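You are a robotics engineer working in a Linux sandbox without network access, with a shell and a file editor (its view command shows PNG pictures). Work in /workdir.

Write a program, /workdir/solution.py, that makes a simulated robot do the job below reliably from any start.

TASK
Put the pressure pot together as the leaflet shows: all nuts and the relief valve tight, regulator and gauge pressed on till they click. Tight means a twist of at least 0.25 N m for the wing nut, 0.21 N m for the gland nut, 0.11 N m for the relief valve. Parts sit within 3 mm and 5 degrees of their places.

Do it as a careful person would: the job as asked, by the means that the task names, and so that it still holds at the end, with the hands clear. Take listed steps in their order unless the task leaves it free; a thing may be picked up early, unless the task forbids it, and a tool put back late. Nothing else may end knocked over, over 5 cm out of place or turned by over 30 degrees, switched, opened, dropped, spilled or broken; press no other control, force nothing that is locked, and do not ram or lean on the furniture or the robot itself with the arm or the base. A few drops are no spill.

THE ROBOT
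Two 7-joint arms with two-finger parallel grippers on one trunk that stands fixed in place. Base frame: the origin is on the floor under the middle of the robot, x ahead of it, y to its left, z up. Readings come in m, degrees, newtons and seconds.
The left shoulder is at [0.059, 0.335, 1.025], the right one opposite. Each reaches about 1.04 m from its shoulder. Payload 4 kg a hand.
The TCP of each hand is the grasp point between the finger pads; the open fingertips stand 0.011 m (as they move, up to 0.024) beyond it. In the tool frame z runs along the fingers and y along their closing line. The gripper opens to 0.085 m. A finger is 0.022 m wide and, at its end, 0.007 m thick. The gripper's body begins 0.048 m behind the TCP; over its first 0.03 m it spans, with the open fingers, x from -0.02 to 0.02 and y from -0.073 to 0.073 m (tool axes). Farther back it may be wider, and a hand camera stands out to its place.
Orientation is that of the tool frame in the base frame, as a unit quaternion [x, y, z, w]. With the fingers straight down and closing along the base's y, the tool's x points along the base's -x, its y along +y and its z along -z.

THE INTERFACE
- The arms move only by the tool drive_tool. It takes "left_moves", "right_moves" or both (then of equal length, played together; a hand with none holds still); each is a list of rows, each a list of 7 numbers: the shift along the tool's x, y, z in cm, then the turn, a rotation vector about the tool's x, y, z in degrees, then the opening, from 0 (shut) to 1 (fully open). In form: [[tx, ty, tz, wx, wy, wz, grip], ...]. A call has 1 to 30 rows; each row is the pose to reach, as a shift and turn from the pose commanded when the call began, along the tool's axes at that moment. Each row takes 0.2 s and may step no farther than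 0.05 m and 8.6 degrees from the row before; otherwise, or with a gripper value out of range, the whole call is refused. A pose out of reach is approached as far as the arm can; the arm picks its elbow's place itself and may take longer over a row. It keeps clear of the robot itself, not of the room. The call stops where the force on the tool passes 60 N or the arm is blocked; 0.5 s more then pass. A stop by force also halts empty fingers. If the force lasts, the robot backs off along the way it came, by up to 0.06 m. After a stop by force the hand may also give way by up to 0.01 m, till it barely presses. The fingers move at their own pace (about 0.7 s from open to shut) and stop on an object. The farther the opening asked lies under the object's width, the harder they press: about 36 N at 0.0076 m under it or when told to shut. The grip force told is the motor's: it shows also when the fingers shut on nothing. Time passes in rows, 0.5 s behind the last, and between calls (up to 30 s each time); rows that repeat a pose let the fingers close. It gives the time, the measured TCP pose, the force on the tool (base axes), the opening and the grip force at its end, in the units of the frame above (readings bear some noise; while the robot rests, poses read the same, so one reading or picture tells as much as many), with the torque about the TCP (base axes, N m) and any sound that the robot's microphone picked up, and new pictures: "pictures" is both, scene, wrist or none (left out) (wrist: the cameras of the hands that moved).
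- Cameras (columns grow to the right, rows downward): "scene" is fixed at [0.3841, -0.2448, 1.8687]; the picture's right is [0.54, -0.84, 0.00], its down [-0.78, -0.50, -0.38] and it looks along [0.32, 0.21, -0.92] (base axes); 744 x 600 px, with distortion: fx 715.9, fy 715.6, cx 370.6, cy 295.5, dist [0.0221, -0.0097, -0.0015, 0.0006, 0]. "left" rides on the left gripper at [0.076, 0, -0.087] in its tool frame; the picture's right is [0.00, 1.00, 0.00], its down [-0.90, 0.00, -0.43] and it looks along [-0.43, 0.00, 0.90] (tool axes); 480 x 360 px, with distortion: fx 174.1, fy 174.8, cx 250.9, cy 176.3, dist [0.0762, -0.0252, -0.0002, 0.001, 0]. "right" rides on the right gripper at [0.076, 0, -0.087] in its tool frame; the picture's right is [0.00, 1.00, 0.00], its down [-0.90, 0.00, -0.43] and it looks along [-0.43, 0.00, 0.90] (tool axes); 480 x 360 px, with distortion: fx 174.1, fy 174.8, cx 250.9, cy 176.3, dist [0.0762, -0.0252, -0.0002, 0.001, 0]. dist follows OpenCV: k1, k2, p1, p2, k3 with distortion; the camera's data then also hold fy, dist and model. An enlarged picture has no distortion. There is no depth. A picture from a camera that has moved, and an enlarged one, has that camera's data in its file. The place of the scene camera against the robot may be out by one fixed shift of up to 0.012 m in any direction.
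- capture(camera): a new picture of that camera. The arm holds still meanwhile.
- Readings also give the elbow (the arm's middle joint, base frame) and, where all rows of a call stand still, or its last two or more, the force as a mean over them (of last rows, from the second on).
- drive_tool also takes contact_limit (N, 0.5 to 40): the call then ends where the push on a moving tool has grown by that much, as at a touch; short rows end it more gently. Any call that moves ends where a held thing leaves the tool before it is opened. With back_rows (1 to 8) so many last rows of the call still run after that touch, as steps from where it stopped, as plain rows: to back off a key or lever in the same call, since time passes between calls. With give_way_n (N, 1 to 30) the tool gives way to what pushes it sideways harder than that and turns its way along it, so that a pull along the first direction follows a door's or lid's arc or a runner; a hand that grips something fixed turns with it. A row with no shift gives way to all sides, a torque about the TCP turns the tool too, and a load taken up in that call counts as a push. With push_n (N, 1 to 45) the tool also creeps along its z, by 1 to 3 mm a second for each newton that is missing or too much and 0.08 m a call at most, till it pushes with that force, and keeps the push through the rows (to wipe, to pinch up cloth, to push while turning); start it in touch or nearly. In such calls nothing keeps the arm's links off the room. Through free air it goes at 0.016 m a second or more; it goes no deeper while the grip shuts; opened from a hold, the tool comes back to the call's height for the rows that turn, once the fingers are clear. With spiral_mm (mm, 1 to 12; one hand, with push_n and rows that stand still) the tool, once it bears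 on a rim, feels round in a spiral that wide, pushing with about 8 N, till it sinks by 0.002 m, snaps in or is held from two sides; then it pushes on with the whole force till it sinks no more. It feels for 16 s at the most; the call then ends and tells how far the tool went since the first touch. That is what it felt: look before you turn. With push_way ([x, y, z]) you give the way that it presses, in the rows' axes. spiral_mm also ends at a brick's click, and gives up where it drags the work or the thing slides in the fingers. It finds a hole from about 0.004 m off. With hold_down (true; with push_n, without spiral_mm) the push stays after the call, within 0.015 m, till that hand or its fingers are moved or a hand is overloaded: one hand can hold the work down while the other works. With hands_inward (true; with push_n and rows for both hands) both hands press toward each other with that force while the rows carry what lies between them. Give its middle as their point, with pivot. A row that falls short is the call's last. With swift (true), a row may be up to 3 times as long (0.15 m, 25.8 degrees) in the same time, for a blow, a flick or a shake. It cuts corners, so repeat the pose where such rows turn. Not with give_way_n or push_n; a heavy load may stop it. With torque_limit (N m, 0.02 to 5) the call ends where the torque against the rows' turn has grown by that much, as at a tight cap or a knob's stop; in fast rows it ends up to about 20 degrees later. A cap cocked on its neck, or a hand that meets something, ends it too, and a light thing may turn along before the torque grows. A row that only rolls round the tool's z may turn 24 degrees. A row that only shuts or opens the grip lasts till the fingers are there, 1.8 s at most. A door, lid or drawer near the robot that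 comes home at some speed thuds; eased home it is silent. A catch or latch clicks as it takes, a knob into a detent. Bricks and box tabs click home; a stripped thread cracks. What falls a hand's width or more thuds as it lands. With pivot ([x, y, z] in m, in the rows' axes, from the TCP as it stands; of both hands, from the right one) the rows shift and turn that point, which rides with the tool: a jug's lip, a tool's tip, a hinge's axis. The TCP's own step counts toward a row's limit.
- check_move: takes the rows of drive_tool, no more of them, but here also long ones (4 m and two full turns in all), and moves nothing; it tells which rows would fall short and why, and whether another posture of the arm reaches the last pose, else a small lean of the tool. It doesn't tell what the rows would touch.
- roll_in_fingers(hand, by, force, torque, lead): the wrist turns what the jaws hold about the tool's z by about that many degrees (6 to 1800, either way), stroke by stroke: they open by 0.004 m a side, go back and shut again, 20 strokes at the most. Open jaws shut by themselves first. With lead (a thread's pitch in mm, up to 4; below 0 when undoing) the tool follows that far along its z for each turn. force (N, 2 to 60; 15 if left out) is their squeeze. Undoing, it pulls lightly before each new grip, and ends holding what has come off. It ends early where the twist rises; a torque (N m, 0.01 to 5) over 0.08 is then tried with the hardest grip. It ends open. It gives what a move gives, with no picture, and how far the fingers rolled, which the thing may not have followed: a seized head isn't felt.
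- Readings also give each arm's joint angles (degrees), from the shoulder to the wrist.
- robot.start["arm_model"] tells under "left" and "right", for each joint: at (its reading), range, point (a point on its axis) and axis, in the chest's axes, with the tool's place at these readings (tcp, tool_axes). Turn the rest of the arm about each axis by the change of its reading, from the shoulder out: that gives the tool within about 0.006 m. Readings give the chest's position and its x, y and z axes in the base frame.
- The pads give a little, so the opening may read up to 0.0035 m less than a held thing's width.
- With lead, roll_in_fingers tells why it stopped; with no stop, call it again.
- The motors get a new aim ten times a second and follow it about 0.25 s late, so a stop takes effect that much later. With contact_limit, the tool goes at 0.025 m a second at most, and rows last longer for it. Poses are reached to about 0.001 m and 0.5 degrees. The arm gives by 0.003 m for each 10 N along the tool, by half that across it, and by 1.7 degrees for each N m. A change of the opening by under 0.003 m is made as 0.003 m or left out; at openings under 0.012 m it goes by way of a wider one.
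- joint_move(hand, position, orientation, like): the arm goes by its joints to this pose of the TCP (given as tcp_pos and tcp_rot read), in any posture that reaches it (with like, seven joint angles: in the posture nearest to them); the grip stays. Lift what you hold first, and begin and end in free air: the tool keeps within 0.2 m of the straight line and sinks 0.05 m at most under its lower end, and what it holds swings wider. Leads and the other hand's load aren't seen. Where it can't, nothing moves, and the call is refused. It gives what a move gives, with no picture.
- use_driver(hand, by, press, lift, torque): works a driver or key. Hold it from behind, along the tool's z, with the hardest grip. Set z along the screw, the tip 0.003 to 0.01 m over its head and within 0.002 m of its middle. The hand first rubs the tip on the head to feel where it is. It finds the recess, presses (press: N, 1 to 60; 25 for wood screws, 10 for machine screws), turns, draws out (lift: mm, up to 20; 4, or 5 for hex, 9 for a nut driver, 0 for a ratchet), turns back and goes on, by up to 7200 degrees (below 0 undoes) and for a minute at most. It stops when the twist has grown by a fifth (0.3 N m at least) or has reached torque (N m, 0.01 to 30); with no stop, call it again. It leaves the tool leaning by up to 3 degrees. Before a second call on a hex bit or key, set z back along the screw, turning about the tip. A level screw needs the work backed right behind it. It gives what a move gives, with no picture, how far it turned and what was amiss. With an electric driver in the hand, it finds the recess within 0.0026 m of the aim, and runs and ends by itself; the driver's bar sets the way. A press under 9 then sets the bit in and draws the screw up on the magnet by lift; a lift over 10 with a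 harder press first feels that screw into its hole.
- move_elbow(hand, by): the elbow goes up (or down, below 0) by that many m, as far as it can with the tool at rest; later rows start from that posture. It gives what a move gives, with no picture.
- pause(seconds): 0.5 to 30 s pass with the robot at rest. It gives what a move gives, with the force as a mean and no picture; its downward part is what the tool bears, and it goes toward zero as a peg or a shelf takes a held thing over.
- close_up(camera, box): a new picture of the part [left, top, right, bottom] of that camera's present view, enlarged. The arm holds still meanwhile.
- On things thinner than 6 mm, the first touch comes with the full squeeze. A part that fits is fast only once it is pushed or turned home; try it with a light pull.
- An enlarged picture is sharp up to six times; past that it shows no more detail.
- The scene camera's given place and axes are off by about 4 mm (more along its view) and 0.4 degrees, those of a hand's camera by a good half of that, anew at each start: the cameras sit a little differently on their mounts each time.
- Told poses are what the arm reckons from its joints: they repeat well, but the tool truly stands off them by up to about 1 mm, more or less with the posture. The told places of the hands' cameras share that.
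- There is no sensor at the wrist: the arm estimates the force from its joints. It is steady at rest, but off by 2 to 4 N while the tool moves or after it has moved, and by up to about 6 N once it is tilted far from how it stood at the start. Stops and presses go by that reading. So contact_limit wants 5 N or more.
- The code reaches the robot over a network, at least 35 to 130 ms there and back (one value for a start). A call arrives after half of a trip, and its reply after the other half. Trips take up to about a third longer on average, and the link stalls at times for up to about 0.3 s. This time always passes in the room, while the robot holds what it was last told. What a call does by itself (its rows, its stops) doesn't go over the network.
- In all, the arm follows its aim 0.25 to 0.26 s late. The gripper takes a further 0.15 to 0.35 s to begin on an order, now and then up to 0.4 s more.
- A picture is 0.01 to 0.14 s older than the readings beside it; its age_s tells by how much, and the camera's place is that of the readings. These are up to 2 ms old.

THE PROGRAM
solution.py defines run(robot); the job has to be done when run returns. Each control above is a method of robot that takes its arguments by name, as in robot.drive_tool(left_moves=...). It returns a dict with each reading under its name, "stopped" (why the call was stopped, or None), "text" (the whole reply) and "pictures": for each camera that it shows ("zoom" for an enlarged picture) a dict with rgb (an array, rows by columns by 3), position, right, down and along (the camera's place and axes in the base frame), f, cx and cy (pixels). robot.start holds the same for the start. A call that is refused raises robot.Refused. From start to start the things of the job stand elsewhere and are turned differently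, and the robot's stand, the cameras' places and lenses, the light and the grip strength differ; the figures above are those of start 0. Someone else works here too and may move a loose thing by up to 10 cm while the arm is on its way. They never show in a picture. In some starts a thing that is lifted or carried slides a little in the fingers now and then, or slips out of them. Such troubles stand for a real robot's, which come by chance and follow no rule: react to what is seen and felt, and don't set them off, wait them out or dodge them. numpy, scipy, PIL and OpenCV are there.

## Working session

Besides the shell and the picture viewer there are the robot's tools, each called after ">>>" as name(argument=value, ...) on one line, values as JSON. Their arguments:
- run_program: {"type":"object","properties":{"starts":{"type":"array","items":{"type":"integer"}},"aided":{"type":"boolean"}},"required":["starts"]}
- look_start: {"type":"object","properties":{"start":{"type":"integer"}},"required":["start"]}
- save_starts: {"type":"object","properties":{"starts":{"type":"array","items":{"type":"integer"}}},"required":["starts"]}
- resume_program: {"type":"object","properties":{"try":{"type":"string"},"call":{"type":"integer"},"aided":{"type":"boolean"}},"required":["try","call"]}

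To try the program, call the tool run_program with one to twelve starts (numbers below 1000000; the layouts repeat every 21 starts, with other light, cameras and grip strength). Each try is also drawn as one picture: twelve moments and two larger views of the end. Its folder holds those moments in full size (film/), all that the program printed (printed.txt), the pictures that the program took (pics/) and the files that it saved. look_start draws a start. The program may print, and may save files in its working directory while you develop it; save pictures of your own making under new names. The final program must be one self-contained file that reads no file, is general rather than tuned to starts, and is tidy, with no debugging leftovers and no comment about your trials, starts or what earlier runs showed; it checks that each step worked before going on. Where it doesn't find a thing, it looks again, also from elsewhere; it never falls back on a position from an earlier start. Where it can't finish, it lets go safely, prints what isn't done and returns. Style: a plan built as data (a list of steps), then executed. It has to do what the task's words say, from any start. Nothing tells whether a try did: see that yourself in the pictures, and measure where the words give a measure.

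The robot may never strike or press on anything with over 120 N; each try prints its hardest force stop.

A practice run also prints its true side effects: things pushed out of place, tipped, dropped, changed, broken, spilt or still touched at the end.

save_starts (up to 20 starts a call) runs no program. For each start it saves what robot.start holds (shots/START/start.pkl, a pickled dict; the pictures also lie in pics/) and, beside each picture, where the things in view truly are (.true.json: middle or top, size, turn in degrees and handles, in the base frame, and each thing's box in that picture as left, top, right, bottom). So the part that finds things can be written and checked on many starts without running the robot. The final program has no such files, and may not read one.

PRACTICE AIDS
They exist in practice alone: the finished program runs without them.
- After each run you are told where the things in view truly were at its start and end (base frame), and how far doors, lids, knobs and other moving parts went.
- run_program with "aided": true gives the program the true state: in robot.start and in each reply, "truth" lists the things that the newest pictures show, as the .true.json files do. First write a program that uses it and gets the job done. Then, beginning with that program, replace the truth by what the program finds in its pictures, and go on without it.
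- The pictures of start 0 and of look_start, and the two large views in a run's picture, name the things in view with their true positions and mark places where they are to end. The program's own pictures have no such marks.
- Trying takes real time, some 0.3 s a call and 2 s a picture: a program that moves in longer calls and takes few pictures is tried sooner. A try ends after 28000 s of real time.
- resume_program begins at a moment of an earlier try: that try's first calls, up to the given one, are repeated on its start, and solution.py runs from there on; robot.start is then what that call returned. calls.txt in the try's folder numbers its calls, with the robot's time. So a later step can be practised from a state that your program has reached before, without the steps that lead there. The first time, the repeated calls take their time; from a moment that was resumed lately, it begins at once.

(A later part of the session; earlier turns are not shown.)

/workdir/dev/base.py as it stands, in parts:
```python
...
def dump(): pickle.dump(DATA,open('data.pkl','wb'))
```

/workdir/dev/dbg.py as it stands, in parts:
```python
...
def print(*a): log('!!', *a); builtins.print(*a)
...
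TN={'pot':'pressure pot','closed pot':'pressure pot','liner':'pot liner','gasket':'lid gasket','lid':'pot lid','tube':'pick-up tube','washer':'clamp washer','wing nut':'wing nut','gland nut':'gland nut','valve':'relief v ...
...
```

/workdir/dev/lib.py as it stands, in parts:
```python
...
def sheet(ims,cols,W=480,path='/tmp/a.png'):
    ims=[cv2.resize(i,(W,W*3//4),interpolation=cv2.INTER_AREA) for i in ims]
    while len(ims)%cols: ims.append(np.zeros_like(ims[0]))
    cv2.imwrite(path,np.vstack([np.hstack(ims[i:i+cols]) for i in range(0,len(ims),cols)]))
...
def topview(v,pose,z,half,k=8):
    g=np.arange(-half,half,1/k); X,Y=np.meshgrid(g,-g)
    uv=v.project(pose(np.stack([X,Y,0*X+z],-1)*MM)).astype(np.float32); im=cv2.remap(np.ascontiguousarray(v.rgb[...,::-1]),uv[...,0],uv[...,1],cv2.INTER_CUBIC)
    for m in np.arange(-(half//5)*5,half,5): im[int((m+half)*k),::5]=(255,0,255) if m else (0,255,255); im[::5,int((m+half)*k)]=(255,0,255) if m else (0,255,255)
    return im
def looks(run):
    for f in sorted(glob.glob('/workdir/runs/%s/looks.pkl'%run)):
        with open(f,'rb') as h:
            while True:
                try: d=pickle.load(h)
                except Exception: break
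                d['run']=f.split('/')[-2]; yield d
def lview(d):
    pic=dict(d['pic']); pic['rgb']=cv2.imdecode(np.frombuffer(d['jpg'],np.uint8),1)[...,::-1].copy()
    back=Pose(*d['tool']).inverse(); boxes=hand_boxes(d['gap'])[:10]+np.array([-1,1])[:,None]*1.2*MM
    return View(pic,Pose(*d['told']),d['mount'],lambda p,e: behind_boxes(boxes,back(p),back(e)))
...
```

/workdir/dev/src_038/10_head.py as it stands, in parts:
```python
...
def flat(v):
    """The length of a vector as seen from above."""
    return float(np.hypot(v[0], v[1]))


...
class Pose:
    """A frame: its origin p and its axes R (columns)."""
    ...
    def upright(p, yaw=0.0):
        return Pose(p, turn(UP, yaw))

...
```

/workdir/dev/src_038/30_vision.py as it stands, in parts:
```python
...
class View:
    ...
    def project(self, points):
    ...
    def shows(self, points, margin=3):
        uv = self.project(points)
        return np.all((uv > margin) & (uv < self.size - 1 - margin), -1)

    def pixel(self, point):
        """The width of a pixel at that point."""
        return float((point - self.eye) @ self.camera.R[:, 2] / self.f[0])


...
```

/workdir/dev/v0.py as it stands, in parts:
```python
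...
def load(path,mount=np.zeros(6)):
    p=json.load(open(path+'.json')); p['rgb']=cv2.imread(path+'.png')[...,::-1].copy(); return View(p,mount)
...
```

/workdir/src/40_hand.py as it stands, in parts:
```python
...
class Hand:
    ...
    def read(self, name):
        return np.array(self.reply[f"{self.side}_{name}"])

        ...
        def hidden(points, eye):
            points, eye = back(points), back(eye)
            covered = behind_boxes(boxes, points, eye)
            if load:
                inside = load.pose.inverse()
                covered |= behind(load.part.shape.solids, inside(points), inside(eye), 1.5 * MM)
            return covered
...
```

>>> run_program(starts=[146], aided=true)

```text
start 146: the program ran to its end; ended at 122 s after 63 calls; force stops 0; side effects: none; picture: runs/042_start146/film.png
truly, at the start (base frame, m): pressure pot middle [0.695, -0.003, 0.803], turned -82.0 degrees; pot liner middle [0.818, -0.215, 0.787], turned -93.0 degrees; lid gasket middle [0.817, -0.414, 0.754], turned -78.0 degrees; pot lid middle [0.762, 0.263, 0.757], turned -79.0 degrees; pick-up tube middle [0.585, 0.429, 0.824], turned -88.0 degrees; clamp washer middle [0.551, -0.207, 0.758], turned -88.0 degrees; clamp washer middle [0.554, -0.272, 0.758], turned -88.0 degrees; clamp washer middle [0.556, -0.337, 0.758], turned -88.0 degrees; wing nut middle [0.606, -0.205, 0.758], turned -88.0 degrees; wing nut middle [0.609, -0.27, 0.758], turned -88.0 degrees; wing nut middle [0.611, -0.335, 0.758], turned -88.0 degrees; gland nut middle [0.587, 0.366, 0.756], turned -88.0 degrees; relief valve middle [0.589, 0.314, 0.766], turned -88.0 degrees; air regulator middle [0.59, 0.265, 0.777], turned -88.0 degrees; air gauge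 middle [0.592, 0.199, 0.766], turned -88.0 degrees; fittings block middle [0.589, 0.309, 0.762], turned -88.0 degrees
truly, at the end (base frame, m): pressure pot middle [0.575, -0.017, 0.803], turned -82.0 degrees; pot liner middle [0.818, -0.215, 0.787], turned -93.0 degrees; lid gasket middle [0.817, -0.414, 0.754], turned -78.0 degrees; pot lid middle [0.762, 0.263, 0.757], turned -79.0 degrees; pick-up tube middle [0.585, 0.429, 0.824], turned -88.0 degrees; clamp washer middle [0.551, -0.207, 0.758], turned -88.0 degrees; clamp washer middle [0.554, -0.272, 0.758], turned -88.0 degrees; clamp washer middle [0.556, -0.337, 0.758], turned -88.0 degrees; wing nut middle [0.606, -0.205, 0.758], turned -88.0 degrees; wing nut middle [0.609, -0.27, 0.758], turned -88.0 degrees; wing nut middle [0.611, -0.335, 0.758], turned -88.0 degrees; gland nut middle [0.587, 0.366, 0.756], turned -88.0 degrees; relief valve middle [0.589, 0.314, 0.766], turned -88.0 degrees; air regulator middle [0.59, 0.265, 0.777], turned -88.0 degrees; air gauge middle [0.592, 0.199, 0.766], turned -88.0 degrees; fittings block middle [0.589, 0.309, 0.762], turned -88.0 degrees
```

```bash
cd /workdir; grep "#" $(ls -d runs/*_start146 | tail -1)/log.txt | cut -c1-200
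```

```text
  #1 t1 l n1  (477.7 259.5 1079.8) yaw0.2 ln0.0 F -1 -1 -1 Mz 0.03 gap85.3/0 q140,-44,84,128 
  #2 t10 l joint_move  (429.6 499.7 1080.2) yaw-180.0 ln0.2 F -0 -1 0 Mz -0.32 gap85.3/0 q-33,14,85,22 
  #4 t13 l n9  (519.4 240.2 1058.8) yaw-179.9 ln25.1 F -0 2 1 Mz -0.15 gap85.3/0 q-5,7,103,-24 
  #11 t32 r n21  (496.0 -228.8 1072.3) yaw-138.4 ln19.6 F -0 -0 -0 Mz 0.11 gap85.3/0 q-6,7,98,18 
  #12 t34 r n8  (518.6 -240.1 1059.1) yaw179.9 ln25.7 F -0 -0 0 Mz 0.11 gap85.3/0 q-2,6,104,-24 
  #19 t51 l n9  (430.5 500.6 1019.4) yaw-180.0 ln0.3 F -0 -2 1 Mz -0.18 gap85.3/0 q-35,16,93,21 
  #20 t54 r n10  (680.4 -10.4 972.2) yaw-152.7 ln22.0 F 0 -1 1 Mz 0.02 gap85.3/0 q15,44,63,-13 
  #23 t59 r n8  (670.6 -4.6 910.5) yaw-173.2 ln0.2 F -0 0 -0 Mz 0.11 gap50.4/0 q24,65,24,-25 
  #24 t60 r n1  (670.7 -4.2 895.7) yaw-173.2 ln0.2 F -1 -0 0 Mz 0.10 gap50.4/0 q24,65,27,-26 
  #27 t64 r n2 con=10 (670.6 -5.1 845.6) yaw-173.2 ln0.2 F -1 -1 -0 Mz 0.04 gap50.4/0 q23,66,34,-27 
  #28 t69 r n20  (532.4 -22.3 847.6) yaw-173.5 ln0.7 F 6 2 -2 Mz 0.03 gap50.0/0 q22,46,77,-39 
  #30 t71 r n1  (544.0 -19.8 845.3) yaw-173.2 ln0.2 F 1 0 -1 Mz 0.01 gap50.4/0 q22,48,74,-38 
  #32 t73 r n2  (544.1 -19.8 910.6) yaw-173.2 ln0.2 F -0 2 -2 Mz -0.05 gap50.0/0 q21,45,69,-37 
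  #33 t75 r n7  (558.4 -25.7 976.9) yaw-148.0 ln9.8 F -0 1 -0 Mz -0.06 gap85.3/0 q15,37,73,-14 
  #36 t78 r n2  (580.0 -15.1 943.4) yaw-148.3 ln0.1 F 0 -0 1 Mz -0.04 gap85.3/0 q20,49,56,-11 
  #39 t83 r n14  (580.0 -15.1 895.3) yaw-53.3 ln0.2 F -0 1 -1 Mz 0.07 gap85.3/0 q13,55,60,74 
  #42 t87 r n14  (579.7 -14.2 895.2) yaw-148.5 ln0.2 F 0 1 -1 Mz 0.05 gap85.3/0 q20,50,61,-12 
  #45 t92 r n14  (579.6 -14.6 894.3) yaw116.5 ln0.1 F -0 0 0 Mz 0.19 gap85.3/0 q29,48,62,-97 
  #48 t94 r n1  (579.4 -15.7 910.4) yaw116.7 ln0.1 F -1 0 -1 Mz 0.03 gap85.3/0 q29,47,60,-97 
  #49 t98 r n15  (430.2 -500.3 1020.4) yaw-179.8 ln0.3 F -1 -0 0 Mz 0.16 gap85.3/0 q-36,16,93,21 
  #50 t102 l n16  (574.7 -17.0 943.1) yaw145.9 ln0.3 F -1 0 1 Mz 0.07 gap85.3/0 q25,50,51,-9 
  #53 t106 l n14  (575.0 -17.2 895.1) yaw-119.3 ln0.3 F 1 -0 1 Mz -0.12 gap85.3/0 q32,50,58,-96 
  #56 t111 l n14  (575.9 -17.3 894.6) yaw145.7 ln0.2 F -1 -1 1 Mz -0.13 gap85.3/0 q24,52,56,-11 
  #59 t115 l n14  (575.5 -16.1 895.1) yaw50.6 ln0.2 F -0 -0 1 Mz -0.23 gap85.3/0 q18,56,56,77 
  #62 t118 l n1  (575.1 -17.2 911.5) yaw50.6 ln0.2 F 0 -2 -0 Mz -0.21 gap85.3/0 q18,56,55,76 
  #63 t122 l n19  (430.2 500.4 1019.4) yaw-180.0 ln0.2 F 0 -2 1 Mz -0.01 gap85.3/0 q-38,16,93,20 
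```

```bash
cd /workdir; for d in runs/038_*; do echo "== $d"; grep -E "DROP|RESULT.*FAIL|  where" $d/log.txt | awk '/DROP/{last=$0} /RESULT/{print last; print} /where/{print}' | cut -c1-260; done; cat dev/lib.py | head -70; cat /tmp/m.py
```

```text
== runs/038_start146
DROP lid row 1 (750.7 181.8 784.5) yaw 9.5 tilt 0.2
RESULT 2 lid FAIL a move was refused: row 1 steps farther than a row can; nothing moved 300 calls 843s 
  where [([0.768, 0.253, 0.757], 0)]
== runs/038_start147
DROP washer row 18 (695.8 -115.7 903.1) yaw 34.1 tilt 0.1
RESULT 8 wing nut FAIL too many calls 301 calls 1306s Traceback (most recent call last):
  where [([0.613, -0.222, 0.756], 90), ([0.663, -0.017, 0.871], 0), ([0.553, 0.076, 0.871], 0)]
DROP gauge row 9 (692.0 91.7 875.5) yaw -10.5 tilt 0.2
RESULT 12 gauge FAIL the gauge isn't where it was 237 calls 987s 
RESULT 12 gauge FAIL the gauge isn't where it was 237 calls 987s 
  where [([0.764, 0.043, 0.758], 180)]
== runs/038_start148
DROP washer row 4 (682.0 -173.9 779.6) yaw 12.8 tilt 0.4
RESULT 3 washer FAIL the fingers met something beside the washer 218 calls 888s 
  where [([0.648, -0.189, 0.742], 0), ([0.569, -0.281, 0.758], 0), ([0.581, -0.345, 0.758], 0)]
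DROP wing nut row 11 (662.5 -203.4 774.3) yaw 112.7 tilt 0.5
RESULT 7 wing nut FAIL too many calls 301 calls 1230s Traceback (most recent call last):
  where [([0.656, -0.002, 0.871], 0), ([0.666, -0.194, 0.747], 126), ([0.635, -0.335, 0.758], 0)]
DROP gland nut row 26 (562.0 -42.3 932.9) yaw 12.6 tilt 0.2
RESULT 10 gland nut FAIL too many calls 303 calls 453s Traceback (most recent call last):
  where [([0.57, -0.48, 0.748], 180)]
== runs/038_start149
DROP wing nut row 7 (681.9 -116.9 773.5) yaw 24.3 tilt 0.4
RESULT 8 wing nut FAIL too many calls 301 calls 1347s Traceback (most recent call last):
  where [([0.655, 0.001, 0.871], 0), ([0.519, 0.048, 0.871], 0), ([0.662, -0.19, 0.748], 90)]
DROP regulator row 15 (665.5 40.2 926.1) yaw 11.7 tilt 0.2
RESULT 13 regulator FAIL there is no room to take the regulator 200 calls 959s 
  where [([0.658, -0.017, 0.752], 90)]
== runs/038_start150
DROP gauge row 10 (686.6 -9.2 839.7) yaw 8.7 tilt 0.2
RESULT 12 gauge FAIL too many calls 301 calls 1969s Traceback (most recent call last):
  where [([0.765, 0.014, 0.758], 180)]
== runs/038_start151
DROP gauge row 15 (630.7 52.4 925.3) yaw 5.3 tilt 0.2
RESULT 12 gauge FAIL too many calls 301 calls 1955s Traceback (most recent call last):
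  where [([0.693, 0.18, 0.758], 180)]
DROP regulator row 18 (606.3 72.1 925.6) yaw 5.4 tilt 0.3
RESULT 13 regulator FAIL the regulator can't be made out in the fingers 133 calls 273s 
  where [([0.716, 0.197, 0.757], 90)]
== runs/038_start152
DROP tube row 28 (554.2 1.9 902.2) yaw -42.7 tilt 0.1
RESULT 9 tube FAIL too many calls 304 calls 3401s Traceback (most recent call last):
  where [([0.413, 0.109, 0.007], 88)]
DROP gauge row 20 (576.4 -54.4 925.8) yaw 1.4 tilt 0.1
RESULT 12 gauge FAIL too many calls 314 calls 551s Traceback (most recent call last):
  where [([0.602, -0.106, 0.867], 60)]
== runs/038_start153
DROP wing nut row 4 (679.0 -98.0 773.7) yaw 26.4 tilt 0.2
RESULT 6 wing nut FAIL too many calls 302 calls 1284s Traceback (most recent call last):
  where [([0.609, -0.163, 0.748], 90), ([0.588, -0.279, 0.758], 0), ([0.595, -0.344, 0.758], 0)]
DROP tube row 1 (582.4 367.7 796.8) yaw -8.6 tilt 0.4
RESULT 9 tube FAIL too many calls 302 calls 2673s Traceback (most recent call last):
  where [([0.315, 0.424, 0.007], 88)]
== runs/038_start154
DROP washer row 24 (518.8 58.8 903.0) yaw 22.8 tilt 0.4
RESULT 4 washer FAIL too many calls 301 calls 1655s Traceback (most recent call last):
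  where [([0.654, -0.012, 0.852], 0), ([0.547, 0.021, 0.852], 0), ([0.531, -0.292, 0.758], 0)]
DROP wing nut row 8 (683.0 -94.3 782.1) yaw 23.1 tilt 0.2
RESULT 9 tube FAIL row 1 steps farther than a row can; nothing moved 15 calls 23s Traceback (most recent call last):
  where [([0.613, 0.431, 0.824], 0)]
DROP gland nut row 0 (614.2 342.2 795.6) yaw 0.9 tilt 0.1
RESULT 10 gland nut FAIL a move was refused: row 1 steps farther than a row can; nothing moved 258 calls 688s 
  where [([0.721, 0.199, 0.748], 0)]
DROP gauge row 10 (684.3 158.5 901.6) yaw -7.1 tilt 0.1
RESULT 12 gauge FAIL too many calls 302 calls 1376s Traceback (most recent call last):
  where [([0.777, 0.151, 0.758], 180)]
DROP regulator row 5 (712.8 152.6 770.0) yaw -62.9 tilt 0.3
RESULT 13 regulator FAIL the regulator isn't where it was 299 calls 443s 
RESULT 13 regulator FAIL the regulator isn't where it was 299 calls 443s 
  where [([0.686, 0.044, 0.752], 90)]
== runs/038_start155
DROP valve row 32 (534.9 -60.2 926.3) yaw 93.7 tilt 0.1
RESULT 11 valve FAIL too many calls 303 calls 1841s Traceback (most recent call last):
  where [([0.283, -0.217, 0.01], 90)]
== runs/038_start156
== runs/038_start157
import glob,json,pickle,sys,time
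from scipy.optimize import least_squares
for _f in sorted(glob.glob('/workdir/src/*.py')): exec(compile(open(_f).read(),_f,'exec'))
np.set_printoptions(suppress=True, precision=4, linewidth=200)
def loadpic(path):
    p=json.load(open(path+'.json')); p['rgb']=cv2.imread(path+'.png')[...,::-1].copy(); return p
def overlay(view,shape,pose,text='',k=1,im=None,marks=True):
    if im is None: im=cv2.resize(np.ascontiguousarray(view.rgb[...,::-1]),None,fx=k,fy=k,interpolation=cv2.INTER_CUBIC)
    e=seen_edges(view,shape,pose)
    for u in view.project(pose(e[:,:3])): cv2.circle(im,tuple(int(round(((c+0.5)*k-0.5)*16)) for c in u),12,(255,0,255),-1,cv2.LINE_AA,4)
    cv2.putText(im,text,(4,16),0,0.5,(0,255,255),1)
    return im
def sheet(ims,cols,W=480,path='/tmp/a.png'):
    ims=[cv2.resize(i,(W,W*3//4),interpolation=cv2.INTER_AREA) for i in ims]
    while len(ims)%cols: ims.append(np.zeros_like(ims[0]))
    cv2.imwrite(path,np.vstack([np.hstack(ims[i:i+cols]) for i in range(0,len(ims),cols)]))
def ps(p): return '(%.1f %.1f %.1f) yaw %.1f tilt %.1f'%(*(p.p*1000),p.yaw,p.tilt)
def ring_stats(view,shape,pose,reach=1.5*MM,marks=False):
    e=seen_edges(view,shape,pose)
    miss,sl,clear,pix=edge_misses(view,e,pose,reach,pose.R)
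    P=pose(e[:,:3]); uv=view.project(P); _,n,_,_=steps_across(view,e,pose,2)
    per=np.sum((view.project(pose(e[:,:3]+1e-4*e[:,6:9]))-uv)*n,1)/0.1
    key=np.round(np.column_stack([e[:,2]/MM,np.hypot(e[:,0],e[:,1])/MM,e[:,11]]),1); out=[]
    for k in np.unique(key,axis=0):
        m=np.all(key==k,1)
        if m.sum()>5:
            d=(miss/per)[m]; out.append('z%.1f r%.1f s%d n%d: %+.2f±%.2f c%.2f'%(*k,m.sum(),np.median(d),1.48*np.median(abs(d-np.median(d))),clear[m].mean()))
    return ' | '.join(out)
def unwrap(view,pose,z,r0,r1,k=12,W=900,marks=(),at=(0,0)):
    a=np.linspace(0,2*np.pi,W,endpoint=False); r=np.arange(r1,r0,-1/k)
    P=np.stack([r[:,None]*np.cos(a)+at[0],r[:,None]*np.sin(a)+at[1],np.full((len(r),W),z)],-1)*MM
    uv=view.project(pose(P)).astype(np.float32); im=cv2.remap(np.ascontiguousarray(view.rgb[...,::-1]),uv[...,0],uv[...,1],cv2.INTER_CUBIC)
    for m in marks: im[int((r1-m)*k),::6]=(255,0,255)
    im[-2:]=0
    return im
def dview(d,mount=np.zeros(6)):
    back=Pose(*d['tool']).inverse(); boxes=hand_boxes(d['gap'])[:10]+np.array([-1,1])[:,None]*1.2*MM
    return View(d['pic'],Pose(*d['tool'])@CAMERA,mount,lambda p,e: behind_boxes(boxes,back(p),back(e)))
def bundle(views,make,x0,sig,solids,iters=(3,2,1,0.6,0.4),verbose=True):
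    """make(x)->(mount,pose,edges). numeric bundle"""
    x=np.array(x0,float); sig=np.array(sig,float)
    for reach in iters:
        mount,pose,E=make(x); found=[]
        for v in views:
            v.remount(mount); eye=pose.inverse()(v.eye)
            fac=np.sum(unit(eye-E[:,:3])*E[:,6:9],1); keep=(E[:,11]==ALL)|(E[:,11]*fac>0)
            P=pose(E[:,:3]); keep&=~behind(solids,E[:,:3],eye,-0.7*MM)&v.shows(P)
            if v.hidden: keep&=~v.hidden(P,v.eye)
            if keep.sum()<3: continue
            miss,sl,clear,pix=edge_misses(v,E[keep],pose,reach*MM,np.eye(3)); uv,n,_,_=steps_across(v,E[keep],pose,2)
            found.append((v,keep,uv+n*miss[:,None],n,clear,pix))
        def res(x):
            mount,pose,E=make(x); out=[]
            for v,keep,uv,n,clear,pix in found:
                v.remount(mount); out.append(np.sum((v.project(pose(E[keep,:3]))-uv)*n,1)*pix/MM*np.sqrt(clear))
            return out
        r=least_squares(lambda y:np.r_[np.concatenate(res(y))/max(0.15,0.2*reach)*0.4,(y-x0)/sig],x,x_scale=sig,loss='soft_l1',f_scale=0.5,max_nfev=8); x=r.x
    if verbose: print('per view rms',np.round([1.48*np.median(abs(o)) for o in res(x)],2))
    return x
TN={'pot':'pressure pot','liner':'pot liner','gasket':'lid gasket','lid':'pot lid','tube':'pick-up tube','washer':'clamp washer','wing nut':'wing nut','gland nut':'gland nut','valve':'relief valve','regulator':'air regulator','gauge':'air gauge','board':'nut board','block':'fittings block'}
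def layout(n):
    out={}
    for m in (n%21,n%21+21):
        for f in glob.glob('/workdir/shots/%d/pics/*.true.json'%m):
            d=json.load(open(f)); d=d if isinstance(d,list) else d['things']
            for t in d:
                k=[a for a,b in TN.items() if b==t['name']]
                if not k: continue
                p=np.array(t['centre']); p[2]=t['foot_top_z'][0]; yaw=t['yaw']+90
                if k[0]=='regulator': p-=toward(yaw+90)*0.0065
exec(open('/tmp/w.py').read().split('def one')[0])
def one(i):
    c=C[i]; part=Part(c['kind']); tc=np.array(c['t']['centre']); t0=time.time()
    if not c['close']: return '%d none'%i,None
    V=[world(d,c)[0] for d in c['close']]
    part.pose=part.resting(np.array([tc[0]+0.004,tc[1]-0.005,(BENCH+0.11 if tc[2]>0.84 else BENCH)+0.005]),turn((0,1,0),c['t']['tilt']))
    s=make_out(V,part); sh=FALLEN[part.kind]
    return '%2d %-9s t%2d | q%.2f t%.0f d%s %.0fs'%(i,c['kind'],c['t']['tilt'],s.quality,s.pose.tilt,np.round((s.pose(sh.middle)-tc)*1000,1),time.time()-t0),overlay(V[0],sh,s.pose,'%d q%.2f'%(i,s.quality),k=1)
if __name__=='__main__':
    with Pool(2) as p: R=p.map(one,[int(a) for a in sys.argv[1:]] or range(len(C)),chunksize=1)
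    print('\n'.join(r[0] for r in R)); sheet([r[1] for r in R if r[1] is not None][:12],4,400)
```

```bash
cd /workdir; for d in runs/02[7-9]_* runs/03[0-5]_*; do n=$(grep -c "" $d/log.txt 2>/dev/null); t=$(grep -E "^!! trouble|ALL DONE|^FAILED" $d/log.txt 2>/dev/null | sed 's/!! trouble: //' | cut -c1-46 | uniq -c | awk '{$1=$1};1' | head -6 | tr '\n' ';'); echo "$(basename $d): $t"; done | cut -c1-250
```

```text
027_start100: 3 the pot isn't where it was;1 the hand was stopped on its way;5 the liner doesn't go on;1 FAILED Traceback (most recent call last):;
027_start101: 3 the pot isn't where it was;1 can't find the pot;1 the pot isn't where it was;1 can't find the pot;1 FAILED Traceback (most recent call last):;
027_start102: 3 the fingers didn't close on the gasket;3 the gasket isn't where it was;1 FAILED Traceback (most recent call last):;
027_start103: 1 the fingers didn't close on the gasket;1 the hand was stopped on its way;4 the fingers didn't close on the gasket;1 FAILED Traceback (most recent call last):;
027_start104: 1 the gasket isn't where it was;1 can't find the gasket;1 the fingers didn't close on the gasket;1 the pot isn't where it was;1 can't find the pot;1 the pot isn't where it was;
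027_start105: 1 FAILED Traceback (most recent call last):;
027_start106: 3 the pot isn't where it was;1 can't find the pot;1 the pot isn't where it was;1 can't find the pot;1 FAILED Traceback (most recent call last):;
027_start107: 1 the hand was stopped on its way;5 the fingers didn't close on the gasket;1 FAILED Traceback (most recent call last):;
027_start108: 6 the fingers didn't close on the gasket;1 FAILED Traceback (most recent call last):;
027_start109: 1 the gasket slipped out of the fingers;1 the fingers didn't close on the gasket;1 the gasket isn't where it was;1 the fingers didn't close on the gasket;2 the gasket isn't where it was;1 FAILED Traceback (most recent call last):;
027_start110: 1 the fingers didn't close on the gasket;1 the fingers didn't close on the washer;5 the fingers met something beside the washer;1 FAILED Traceback (most recent call last):;
027_start111: 1 the gasket doesn't lie flat;5 the fingers didn't close on the gasket;1 FAILED Traceback (most recent call last):;
028_start100: 3 the pot isn't where it was;1 can't find the pot;1 the lid isn't where it was;1 ALL DONE;
028_start101: 3 the regulator isn't where it was;1 can't find the regulator;1 the regulator isn't where it was;1 can't find the regulator;1 FAILED Traceback (most recent call last):;
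028_start102: 3 the regulator isn't where it was;1 can't find the regulator;1 the regulator isn't where it was;1 can't find the regulator;1 FAILED Traceback (most recent call last):;
028_start103: 1 the liner isn't where it was;1 the gasket isn't where it was;1 can't find the gasket;1 the pot isn't where it was;1 can't find the pot;1 the pot isn't where it was;
028_start104: 1 the hand was stopped on its way;1 can't find the washer;1 the washer isn't where it was;1 can't find the washer;1 the washer isn't where it was;1 can't find the washer;
028_start105: 3 the regulator isn't where it was;1 can't find the regulator;1 the regulator isn't where it was;1 can't find the regulator;1 FAILED Traceback (most recent call last):;
028_start106: 1 the valve doesn't come tight;5 the valve is on its place, but not fast;1 FAILED Traceback (most recent call last):;
028_start107: 1 the liner can't be made out in the fingers;2 the tube doesn't go on;3 the regulator isn't where it was;1 can't find the regulator;1 the regulator isn't where it was;1 can't find the regulator;
028_start108: 2 the closed pot isn't where it was;4 the wing nut is on its place, but not fast;1 FAILED Traceback (most recent call last):;
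028_start109: 3 the regulator isn't where it was;1 can't find the regulator;1 the regulator isn't where it was;1 can't find the regulator;1 FAILED Traceback (most recent call last):;
028_start110: 1 the closed pot isn't where it was;1 can't find the closed pot;4 the wing nut is on its place, but not fast;1 FAILED Traceback (most recent call last):;
028_start111: 1 the liner isn't where it was;3 the wing nut doesn't go on;1 the hand was stopped on its way;3 the regulator isn't where it was;1 can't find the regulator;1 the regulator isn't where it was;
029_start100: 1 ALL DONE;
030_start112: 1 FAILED Traceback (most recent call last):;
030_start113: 2 the hand was stopped on its way;6 can't find the gauge;1 FAILED Traceback (most recent call last):;
031_start114: 1 FAILED Traceback (most recent call last):;
031_start115: 1 the lid doesn't go on;1 ALL DONE;
031_start116: 1 the liner isn't where it was;1 ALL DONE;
031_start117: 2 the hand was stopped on its way;1 ALL DONE;
031_start118: 1 ALL DONE;
031_start119: 1 ALL DONE;
032_start120: 1 the closed pot isn't where it was;1 ALL DONE;
032_start121: 1 the closed pot isn't where it was;1 ALL DONE;
032_start122: 1 the closed pot isn't where it was;1 ALL DONE;
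032_start123: 7 the wing nut isn't where it was;1 FAILED Traceback (most recent call last):;
032_start124: 1 the wing nut isn't where it was;1 the fingers didn't close on the wing nut;5 the wing nut isn't where it was;1 FAILED Traceback (most recent call last):;
032_start125: 1 the liner isn't where it was;7 the washer slid in the fingers;1 FAILED Traceback (most recent call last):;
032_start126: 1 the closed pot isn't where it was;1 ALL DONE;
032_start127: 1 the wing nut isn't where it was;1 ALL DONE;
032_start128: 1 the closed pot isn't where it was;1 the wing nut isn't where it was;1 ALL DONE;
032_start129: 4 the liner isn't where it was;1 ALL DONE;
032_start130: 1 the washer slid in the fingers;1 ALL DONE;
032_start131: 1 the gland nut slipped out of the fingers;1 the valve slid in the fingers;1 the gauge slipped out of the fingers;6 can't find the gauge;1 FAILED Traceback (most recent call last):;
033_start132: 1 FAILED Traceback (most recent call last):;
033_start133: 1 FAILED Traceback (most recent call last):;
033_start134: 1 FAILED Traceback (most recent call last):;
033_start135: 1 FAILED Traceback (most recent call last):;
033_start136: 1 FAILED Traceback (most recent call last):;
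033_start137: 1 FAILED Traceback (most recent call last):;
033_start138: 1 FAILED Traceback (most recent call last):;
033_start139: 1 FAILED Traceback (most recent call last):;
033_start140: 1 FAILED Traceback (most recent call last):;
033_start141: 1 FAILED Traceback (most recent call last):;
033_start142: 1 FAILED Traceback (most recent call last):;
033_start143: 1 FAILED Traceback (most recent call last):;
034_start132: 1 the valve slid in the fingers;7 the regulator can't be made out in the fingers;1 FAILED Traceback (most recent call last):;
034_start133: 1 ALL DONE;
035_start134: 1 ALL DONE;
035_start135: 1 ALL DONE;
035_start136: 1 the washer slid in the fingers;6 the fingers met something beside the washer;1 FAILED Traceback (most recent call last):;
035_start137: 1 ALL DONE;
035_start138: 1 the wing nut slipped out of the fingers;1 the wing nut isn't where it was;1 the gland nut slid in the fingers;1 ALL DONE;
035_start139: 1 ALL DONE;
035_start140: 1 ALL DONE;
035_start141: 2 the gasket slipped out of the fingers;5 can't find the gasket;1 FAILED Traceback (most recent call last):;
035_start142: 1 ALL DONE;
035_start143: 1 the washer slid in the fingers;1 ALL DONE;
035_start144: 1 ALL DONE;
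035_start145: 1 the washer slipped out of the fingers;3 the washer isn't where it was;3 can't find the washer;1 FAILED Traceback (most recent call last):;
```

```bash
cd /workdir; sed -n 70,140p dev/lib.py; cat /tmp/w.py; sed -n 60,120p dev/x1.py; ls dev; ls /tmp/*.py | head -50
```

```text
                if k[0]=='regulator': p-=toward(yaw+90)*0.0065
                L=out.setdefault(k[0],[])
                if all(flat(q.p-p)>0.01 for q in L): L.append(Pose.upright(p,yaw))
    return out
M5=dict(right=np.array([-1.6549,0.6687,-3.9106,1.1883,-2.985,-0.9628])*MM,left=np.array([-0.1096,0.9956,1.404,0.6074,-0.6968,-0.3212])*MM)
def refine(V,rings,solids,pose,zsig=0.7,rsig=0.7,show=True):
    """rings: list of (z,r,cue,sign,side[,at]); refine z,r with per-view shifts"""
    nR=len(rings); nV=len(V); x=np.zeros(2*nR+2+2*nV); x0=x.copy(); sig=np.r_[np.tile([zsig,rsig],nR),5,5,np.full(2*nV,0.25)]
    ns=[int(np.clip(6*r[1],36,160)) for r in rings]
    def edges(x): return np.vstack([ring(r[0]+x[2*i],r[1]+x[2*i+1],*r[2:],n=ns[i]) for i,r in enumerate(rings)])
    idx=np.repeat(np.arange(nR),ns)
    def vp(x,j): return pose.shifted(np.r_[x[2*nR:2*nR+2]+x[2*nR+2+2*j:2*nR+4+2*j],0]*MM)
    for reach in (1.0,0.7,0.5,0.3,0.25):
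        E=edges(x); found=[]
        for j,v in enumerate(V):
            p=vp(x,j); eye=p.inverse()(v.eye); fac=np.sum(unit(eye-E[:,:3])*E[:,6:9],1); keep=(E[:,11]==ALL)|(E[:,11]*fac>0)
            P=p(E[:,:3]); keep&=~behind(solids,E[:,:3],eye,-1.0*MM)&v.shows(P)
            if v.hidden: keep&=~v.hidden(P,v.eye)
            if keep.sum()<3: continue
            miss,sl,clear,pix=edge_misses(v,E[keep],p,reach*MM,np.eye(3)); uv,n,_,_=steps_across(v,E[keep],p,2)
            found.append((j,keep,uv+n*miss[:,None],n,clear,pix))
        def res(x):
            E=edges(x); return np.concatenate([np.sum((V[j].project(vp(x,j)(E[keep,:3]))-uv)*n,1)*pix/MM*np.sqrt(clear) for j,keep,uv,n,clear,pix in found])
        x=least_squares(lambda y:np.r_[res(y)/max(0.1,0.3*reach)*0.5,(y-x0)/sig],x,loss='soft_l1',f_scale=0.5,max_nfev=6).x
    r=res(x); ii=np.concatenate([idx[f[1]] for f in found]); cl=np.concatenate([f[4] for f in found])
    for i,g in enumerate(rings):
        m=ii==i
        if m.any(): print('   ',g,'-> z%.2f r%.2f  mad %.2f clear %.2f n%d'%(g[0]+x[2*i],g[1]+x[2*i+1],1.48*np.median(abs(r[m])),cl[m].mean(),m.sum()))
    print('    pos',(pose.p*1000)[:2]+x[2*nR:2*nR+2],'shifts',np.round(x[2*nR+2:],2))
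def topview(v,pose,z,half,k=8):
    g=np.arange(-half,half,1/k); X,Y=np.meshgrid(g,-g)
    uv=v.project(pose(np.stack([X,Y,0*X+z],-1)*MM)).astype(np.float32); im=cv2.remap(np.ascontiguousarray(v.rgb[...,::-1]),uv[...,0],uv[...,1],cv2.INTER_CUBIC)
    for m in np.arange(-(half//5)*5,half,5): im[int((m+half)*k),::5]=(255,0,255) if m else (0,255,255); im[::5,int((m+half)*k)]=(255,0,255) if m else (0,255,255)
    return im
def looks(run):
    for f in sorted(glob.glob('/workdir/runs/%s/looks.pkl'%run)):
        with open(f,'rb') as h:
            while True:
                try: d=pickle.load(h)
                except Exception: break
                d['run']=f.split('/')[-2]; yield d
def lview(d):
    pic=dict(d['pic']); pic['rgb']=cv2.imdecode(np.frombuffer(d['jpg'],np.uint8),1)[...,::-1].copy()
    back=Pose(*d['tool']).inverse(); boxes=hand_boxes(d['gap'])[:10]+np.array([-1,1])[:,None]*1.2*MM
    return View(pic,Pose(*d['told']),d['mount'],lambda p,e: behind_boxes(boxes,back(p),back(e)))
def tpose(name,t):
    p=np.array(t['centre']); p[2]=t['foot_top_z'][0]; yaw=t['yaw']+90
    if name=='regulator': p-=toward(yaw+90)*0.0065
    return Pose.upright(p,yaw)
def tview(d,*but):
    """view with occluders from the truth"""
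    v=lview(d); fingers=v.hidden; S=[np.zeros((0,5))]
    for k,n in TN.items():
        if k in SHAPES and k not in but:
            S+=[cylinders(SHAPES[k],tpose(k,t)) for t in d['truth'].get(n,[]) if t['tilt']<10]
    S=np.vstack(S); v.hidden=lambda p,e: fingers(p,e)|behind(S,p+2.5*MM*unit(e-p),e,0.5*MM)
    return v
exec(open('/workdir/dev/lib.py').read())
from multiprocessing import Pool
C=pickle.load(open('/workdir/dev/cases.pkl','rb'))
def world(d,c):
    S=[np.zeros((0,5))]; T=d['truth']; pot=Pose(*d['pot']) if d.get('pot') else None
    for k,n in TN.items():
        if k in SHAPES and k not in('pot','lid','gasket','liner'):
            S+=[cylinders(SHAPES[k],tpose(k,t)) for t in T.get(n,[]) if t['tilt']<10 and flat(np.array(t['centre'])-c['t']['centre'])>0.002]
    t=T.get('pressure pot'); pot=tpose('pot',t[0]) if t else pot
    if pot: S.append(cylinders(SHAPES['closed pot'],pot))
    S=np.vstack(S); v=lview(d); fingers=v.hidden; v.hidden=lambda p,e: fingers(p,e)|behind(S,p+2.5*MM*unit(e-p),e,0.5*MM)
    return v,S,pot
def one(i):
    c=C[i]; d=c['wide'][0]; v,S,pot=world(d,c); part=Part(c['kind']); tc=np.array(c['t']['centre']); t0=time.time()
    if tc[2]<0.7: return '%d floor'%i
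    mid=np.array([*tc[:2],BENCH])+[0.03,-0.02,0]; found=[]
    corners=np.array([(x,y,0) for x in (1,-1) for y in (1,-1)])
    for m,r in [(mid+UP*0.003,0.125)]+([(pot.p+UP*0.11,0.09)] if pot else []):
        for k in corners:
            spot=m+k*r/2
            for shape,poses in ((part.shape,[Pose(spot)]),(FALLEN[part.kind],part.fallen_over(spot))):
                for sc,p in scan(v,shape,poses,r/2+0.002,count=2):
                    if sc>0.25:
                        up=p.tilt<1; sh=shape if not up or shape.period<360 else shape.plain
                        s=fit([v],sh,find_yaw(v,sh,p),(0.005,0.005,0.004,0.1*(not up),0.1*(not up),0.1))
                        top=s.pose(UP*shape.height/2); e=v.eye; beyond=e+(top-e)*(e[2]-m[2]-0.004)/(e[2]-top[2])
                        if not behind(S,beyond[None],e,3*MM)[0]: found.append((sc*s.quality,sc,s.pose,top))
    found.sort(key=lambda f:-f[0])
    near=lambda f: flat(f[3]-tc)<0.012+0.02*(part.kind=='tube')
    T=[f for f in found if near(f)]; F=[f for f in found if not near(f)]
    s=lambda f:'%.2f(%.2f) t%2.0f z%3.0f'%(f[0],f[1],f[2].tilt,(f[3][2]-BENCH)*1000)
    return '%2d %-9s t%2d z%3.0f | true %s | false %s %.0fs'%(i,c['kind'],c['t']['tilt'],(tc[2]-BENCH)*1000,s(T[0]) if T else '-',s(F[0])+' (%.0f %.0f)'%tuple(F[0][3][:2]*1000) if F else '-',time.time()-t0)
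if __name__=='__main__':
    with Pool(2) as p: print('\n'.join(p.map(one,[int(a) for a in sys.argv[1:]] or range(len(C)),chunksize=1)))
b0.sh
b1.py
base.py
base0.py
build.sh
cases.pkl
dbg.py
drop.py
ed.py
fits.py
full.py
lg.sh
lib.py
mk.sh
pinch.py
sheet.py
slip.py
src_036
src_038
surv.py
sv.py
t_a.py
t_cal.py
t_load.py
tw.py
v0.py
x1.py
/tmp/c.py
/tmp/cal.py
/tmp/d1.py
/tmp/e.py
/tmp/e1.py
/tmp/e2.py
/tmp/e3.py
/tmp/e4.py
/tmp/e5.py
/tmp/e6.py
/tmp/e7.py
/tmp/h.py
/tmp/l1.py
/tmp/l2.py
/tmp/last.py
/tmp/lib_old.py
/tmp/m.py
/tmp/p1.py
/tmp/p2.py
/tmp/r.py
/tmp/r1.py
/tmp/r2.py
/tmp/r3.py
/tmp/s.py
/tmp/s1.py
/tmp/s2.py
/tmp/skip.py
/tmp/surv_old.py
/tmp/t.py
/tmp/t1.py
/tmp/t2.py
/tmp/t3.py
/tmp/t4.py
/tmp/t5.py
/tmp/t6.py
/tmp/t7.py
/tmp/w.py
/tmp/w2.py
/tmp/x.py
/tmp/x1.py
/tmp/x2.py
/tmp/x3.py
/tmp/x4.py
/tmp/x5.py
/tmp/x6.py
/tmp/x7.py
/tmp/x8.py
/tmp/x9.py
```

```bash
cd /workdir; sed -n 13,60p dev/x1.py | cut -c1-260
```

```text
def tlog(*names):
    for n in names: log('   TRUE',n,[(t['centre'],t['yaw'],t['tilt'],t['foot_top_z']) for t in SPY[0].truth.get(TN[n],[])])
```

```bash
cd /workdir; sed -n 80,140p dev/dbg.py | cut -c1-330; cat > /tmp/k.py <<'EOF'
exec(open('/workdir/dev/lib.py').read())
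# collect hard cases from run 038: looks that show a given true thing, largest first
want=[('147','wing nut',(613,-222)),('148','wing nut',(666,-194)),('149','wing nut',(662,-190)),('153','wing nut',(609,-163)),
('147','gauge',(764,43)),('150','gauge',(765,14)),('151','gauge',(693,180)),('154','gauge',(777,151)),('148','gland nut',None),('152','gauge',(602,-106)),('149','regulator',(658,-17)),('151','regulator',(716,197))]
out=[];ims=[]
for run,kind,xy in want:
    L=[]
    for d in looks('038_start'+run):
        for t in d['truth'].get(TN[kind],[]):
            if (xy is None and t['tilt']>150) or (xy and flat(np.array(t['centre'][:2])*1000-xy)<6 and t['tilt']>30):
                v=lview(d); c=np.array(t['centre'])
                if v.shows(c,10) and not v.hidden(c[None],v.eye)[0]: L.append((v.pixel(c),d,t))
    L.sort(key=lambda l:l[0]); print(run,kind,len(L),[round(l[0]*1000,2) for l in L[:8]],L and L[0][2])
    out.append(dict(run=run,kind=kind,looks=[(l[0],l[1],l[2]) for l in L]))
    if L:
        _,d,t=L[0]; v=lview(d); u=v.project(np.array(t['centre'])); h=0.04/L[0][0]
        M=np.array([[1,0,0],[0,1,0]],float)*(150/h); M[:,2]=[200,150]-u*150/h
        im=cv2.warpAffine(np.ascontiguousarray(v.rgb[...,::-1]),M,(400,300),flags=cv2.INTER_CUBIC); cv2.putText(im,'%s %s t%d'%(run,kind,t['tilt']),(4,16),0,0.5,(0,255,255),1); ims.append(im)
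pickle.dump(out,open('/workdir/dev/hard.pkl','wb')); sheet(ims,4,400)
EOF
python3 /tmp/k.py
```

```text
    finally: QUIET[0] = 0
Crew.candidates = candidates
def true_line(kind, pose):
    ts = SPY[0].truth.get(TN[kind], []); m = pose(SHAPES[kind].middle)
    if not ts: return ''
    t = min(ts, key=lambda t: flat(np.array(t['centre']) - m))
    return 'TRUE%+.1f%+.1f%+.1f t%.0f' % (*((np.array(t['centre']) - m) * 1000), t['tilt'])
_assign = Crew.assign
def assign(self, found):
    parts = self.missing; first = not any(p.home for p in parts)
    if not first: log('  cands', *['%s %.2f%s (%.0f %.0f %.0f) t%.0f;' % (f.kind, f.score, 'x' * int(self.explained(f)), *(f.middle * 1000), f.pose.tilt) for f in sorted(found, key=lambda f: -f.score)[:4]])
    _assign(self, found); SPY[0].fresh = SPY[0].truth
    for kind in {p.kind: 0 for p in parts} if first else ():
        mine = [p.pose for p in parts if p.kind == kind and not p.missing]
        c = sorted([f for f in found if f.kind == kind], key=lambda f: -f.score)
        log('  assign', kind, *['%.2f %s' % (max([f.score for f in c if flat(f.pose.p - p.p) < 0.012] or [0]), versus(kind, p) or ps(p)) for p in mine], '| next', ['%.2f (%.0f %.0f)' % (f.score, *(f.pose.p[:2]*1000)) for f in c if all(flat(f.pose.p - p.p) > 0.012 for p in mine)][:1])
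Crew.assign = assign
_make_out = make_out
def make_out(views, part):
    QUIET[0] = 1
    try: r = _make_out(views, part)
    finally: QUIET[0] = 0
    NFIT[0] += 1; log('  made out', part.kind, 'q%.2f' % r.quality, ps(r.pose), true_line(part.kind, r.pose)); show(views[:1], FALLEN[part.kind], r.pose, r, 'make_out', part.kind)
    return r
def traced(cls, name):
    f = getattr(cls, name)
    def g(self, *a, **k):
        if name not in ('check_load','check_pot','sight_seated'): log('>', name, *[getattr(getattr(x, 'step', x), 'kind', None) or getattr(x, 'side', '') for x in a])
        try: return f(self, *a, **k)
        finally: flush(name)
    setattr(cls, name, g)
for n in 'check_load check_pot sight_seated run_round carry search calibrate draw_pot pick line_up inspect recover screw_on press_on put_back tighten grip_again push_on_top examine pick_fallen'.split():
    if hasattr(Job, n): traced(Job, n)
JOB = []
_look = Hand.look; LOOKS = open('looks.pkl', 'wb')
def look(self, points, others, past_load=True):
    v = _look(self, points, others, past_load); spy = SPY[0]
    import sys; f = sys._getframe(1); who = []
    while f and len(who) < 6: who.append(f.f_code.co_name); f = f.f_back
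    pickle.dump(dict(n=spy.n, side=self.side, tool=(self.pose.p, self.pose.R), told=(v.told.p, v.told.R), mount=self.mount, gap=self.gap, who=who, truth=spy.fresh, pot=JOB and JOB[0].pot.pose and (JOB[0].pot.pose.p, JOB[0].pot.pose.R), aim=(self.aim.p, self.aim.R),
                     load=self.load and (self.load.part.kind, self.load.pose.p, self.load.pose.R), pic={k: x for k, x in spy.last.items() if k != 'rgb'},
                     jpg=cv2.imencode('.jpg', v.rgb[..., ::-1], [cv2.IMWRITE_JPEG_QUALITY, 97])[1].tobytes()), LOOKS); LOOKS.flush()
    return v
Hand.look = look
147 wing nut 17 [0.96, 0.97, 0.97, 1.05, 1.06, 1.06, 1.06, 1.06] {'name': 'wing nut', 'centre': [0.613, -0.222, 0.756], 'size': [0.038, 0.017, 0.02], 'yaw': -99.0, 'tilt': 90, 'foot_top_z': [0.743, 0.769]}
148 wing nut 37 [0.23, 0.23, 0.23, 0.23, 0.24, 0.24, 0.24, 0.24] {'name': 'wing nut', 'centre': [0.666, -0.194, 0.747], 'size': [0.038, 0.017, 0.02], 'yaw': -50.0, 'tilt': 126, 'foot_top_z': [0.735, 0.76]}
149 wing nut 44 [0.73, 0.73, 0.76, 0.8, 0.92, 0.92, 0.92, 0.92] {'name': 'wing nut', 'centre': [0.662, -0.19, 0.748], 'size': [0.038, 0.017, 0.02], 'yaw': -73.0, 'tilt': 90, 'foot_top_z': [0.735, 0.761]}
153 wing nut 46 [0.23, 0.23, 0.24, 0.24, 0.24, 0.25, 0.25, 0.25] {'name': 'wing nut', 'centre': [0.609, -0.163, 0.748], 'size': [0.038, 0.017, 0.02], 'yaw': -78.0, 'tilt': 90, 'foot_top_z': [0.735, 0.761]}
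147 gauge 43 [0.25, 0.25, 0.25, 0.25, 0.25, 0.26, 0.26, 0.26] {'name': 'air gauge', 'centre': [0.764, 0.043, 0.758], 'size': [0.041, 0.041, 0.037], 'yaw': -138.0, 'tilt': 180, 'foot_top_z': [0.74, 0.777]}
150 gauge 49 [0.15, 0.2, 0.2, 0.21, 0.22, 0.22, 0.24, 0.24] {'name': 'air gauge', 'centre': [0.765, 0.014, 0.758], 'size': [0.041, 0.041, 0.037], 'yaw': -59.0, 'tilt': 180, 'foot_top_z': [0.74, 0.777]}
151 gauge 28 [0.24, 0.24, 0.25, 0.25, 0.27, 0.28, 0.32, 0.79] {'name': 'air gauge', 'centre': [0.693, 0.18, 0.758], 'size': [0.041, 0.041, 0.037], 'yaw': 55.0, 'tilt': 180, 'foot_top_z': [0.74, 0.777]}
154 gauge 35 [0.23, 0.24, 0.25, 0.25, 0.26, 0.26, 0.28, 0.29] {'name': 'air gauge', 'centre': [0.777, 0.151, 0.758], 'size': [0.041, 0.041, 0.037], 'yaw': -103.0, 'tilt': 180, 'foot_top_z': [0.74, 0.777]}
148 gland nut 45 [0.14, 0.15, 0.15, 0.18, 0.18, 0.18, 0.18, 0.18] {'name': 'gland nut', 'centre': [0.569, -0.479, 0.748], 'size': [0.031, 0.031, 0.016], 'yaw': 121.0, 'tilt': 180, 'foot_top_z': [0.74, 0.755]}
152 gauge 1 [0.63] {'name': 'air gauge', 'centre': [0.602, -0.106, 0.867], 'size': [0.041, 0.041, 0.037], 'yaw': -166.0, 'tilt': 60, 'foot_top_z': [0.833, 0.9]}
149 regulator 45 [0.25, 0.25, 0.25, 0.25, 0.25, 0.25, 0.25, 0.25] {'name': 'air regulator', 'centre': [0.658, -0.017, 0.752], 'size': [0.043, 0.03, 0.058], 'yaw': 20.0, 'tilt': 90, 'foot_top_z': [0.73, 0.775]}
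151 regulator 0 [] []
```

View /tmp/a.png

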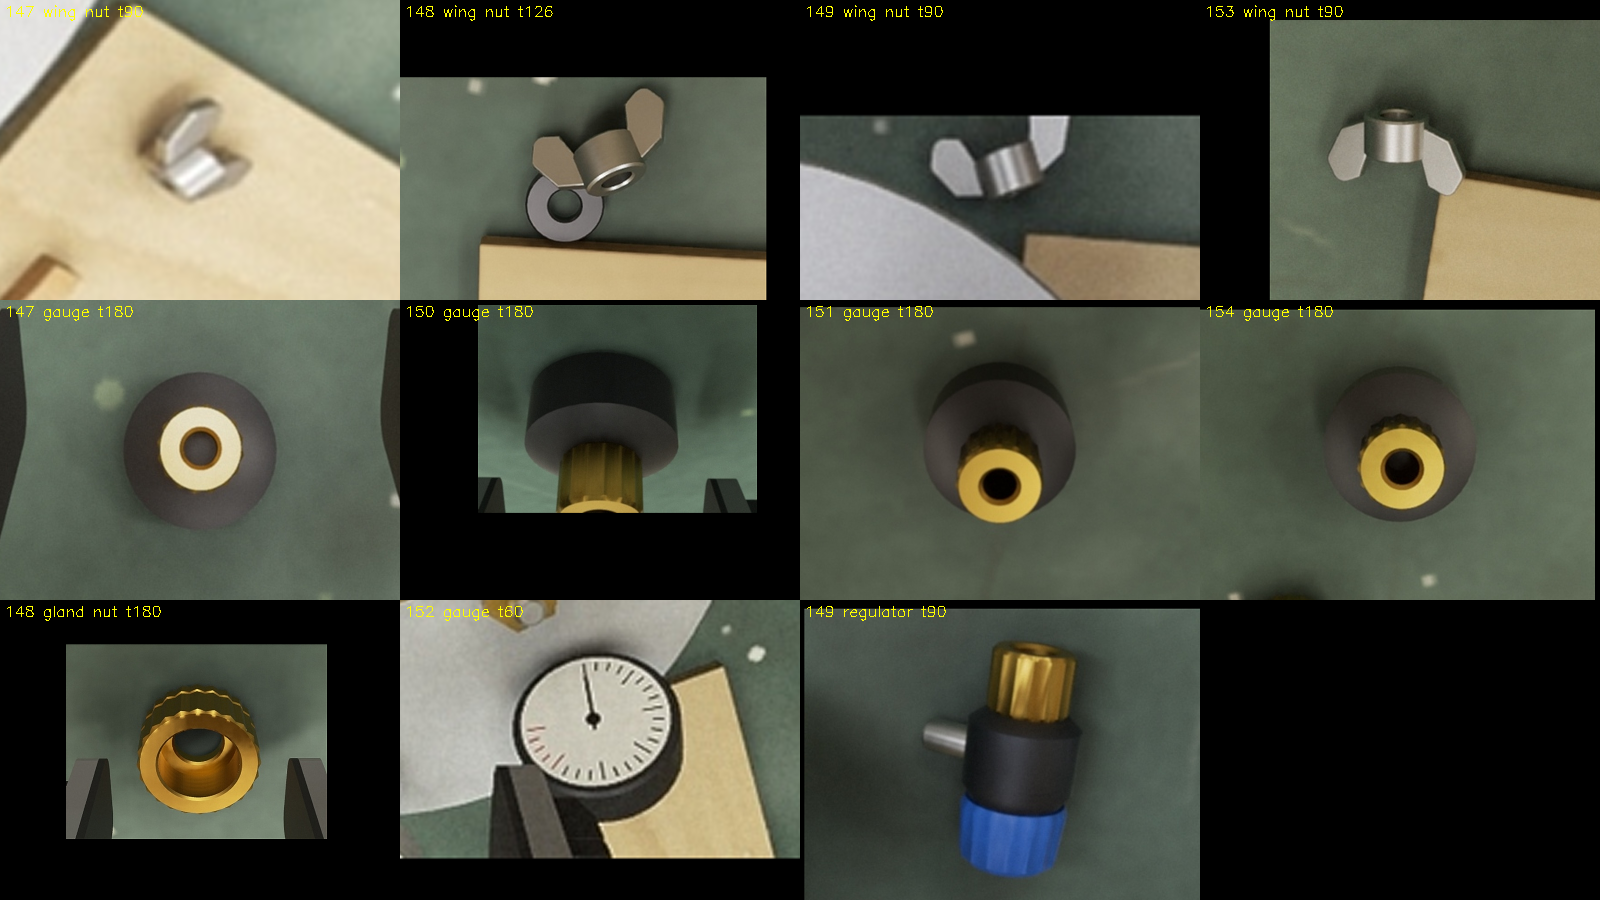

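```bash
cd /workdir; cat > /tmp/k2.py <<'EOF'
exec(open('/workdir/dev/lib.py').read())
Hd=pickle.load(open('/workdir/dev/hard.pkl','rb'))
ims=[]
h=Hd[3]
seen=set()
for px,d,t in h['looks']:
    key=tuple(np.round(d['told'][0],2))
    if key in seen or px>0.0004: continue
    seen.add(key); v=lview(d); print(v.eye,px)
    ims.append(topview(v,Pose.upright([0.609,-0.163,0.7505],t['yaw']+90+90),0,25,10))
    if len(ims)==2: break
for h,z in ((Hd[4],0.7773),(Hd[8],0.7553)):
    px,d,t=h['looks'][0]; v=lview(d); ims.append(topview(v,Pose([*t['centre'][:2],z]),0,25,10))
cv2.imwrite('/tmp/a.png',np.hstack(ims))
EOF
python3 /tmp/k2.py
```

```text
[ 0.6844 -0.1654  0.986 ] 0.00023456317466738133
[ 0.6252 -0.2352  0.9856] 0.00023462186476323247
```

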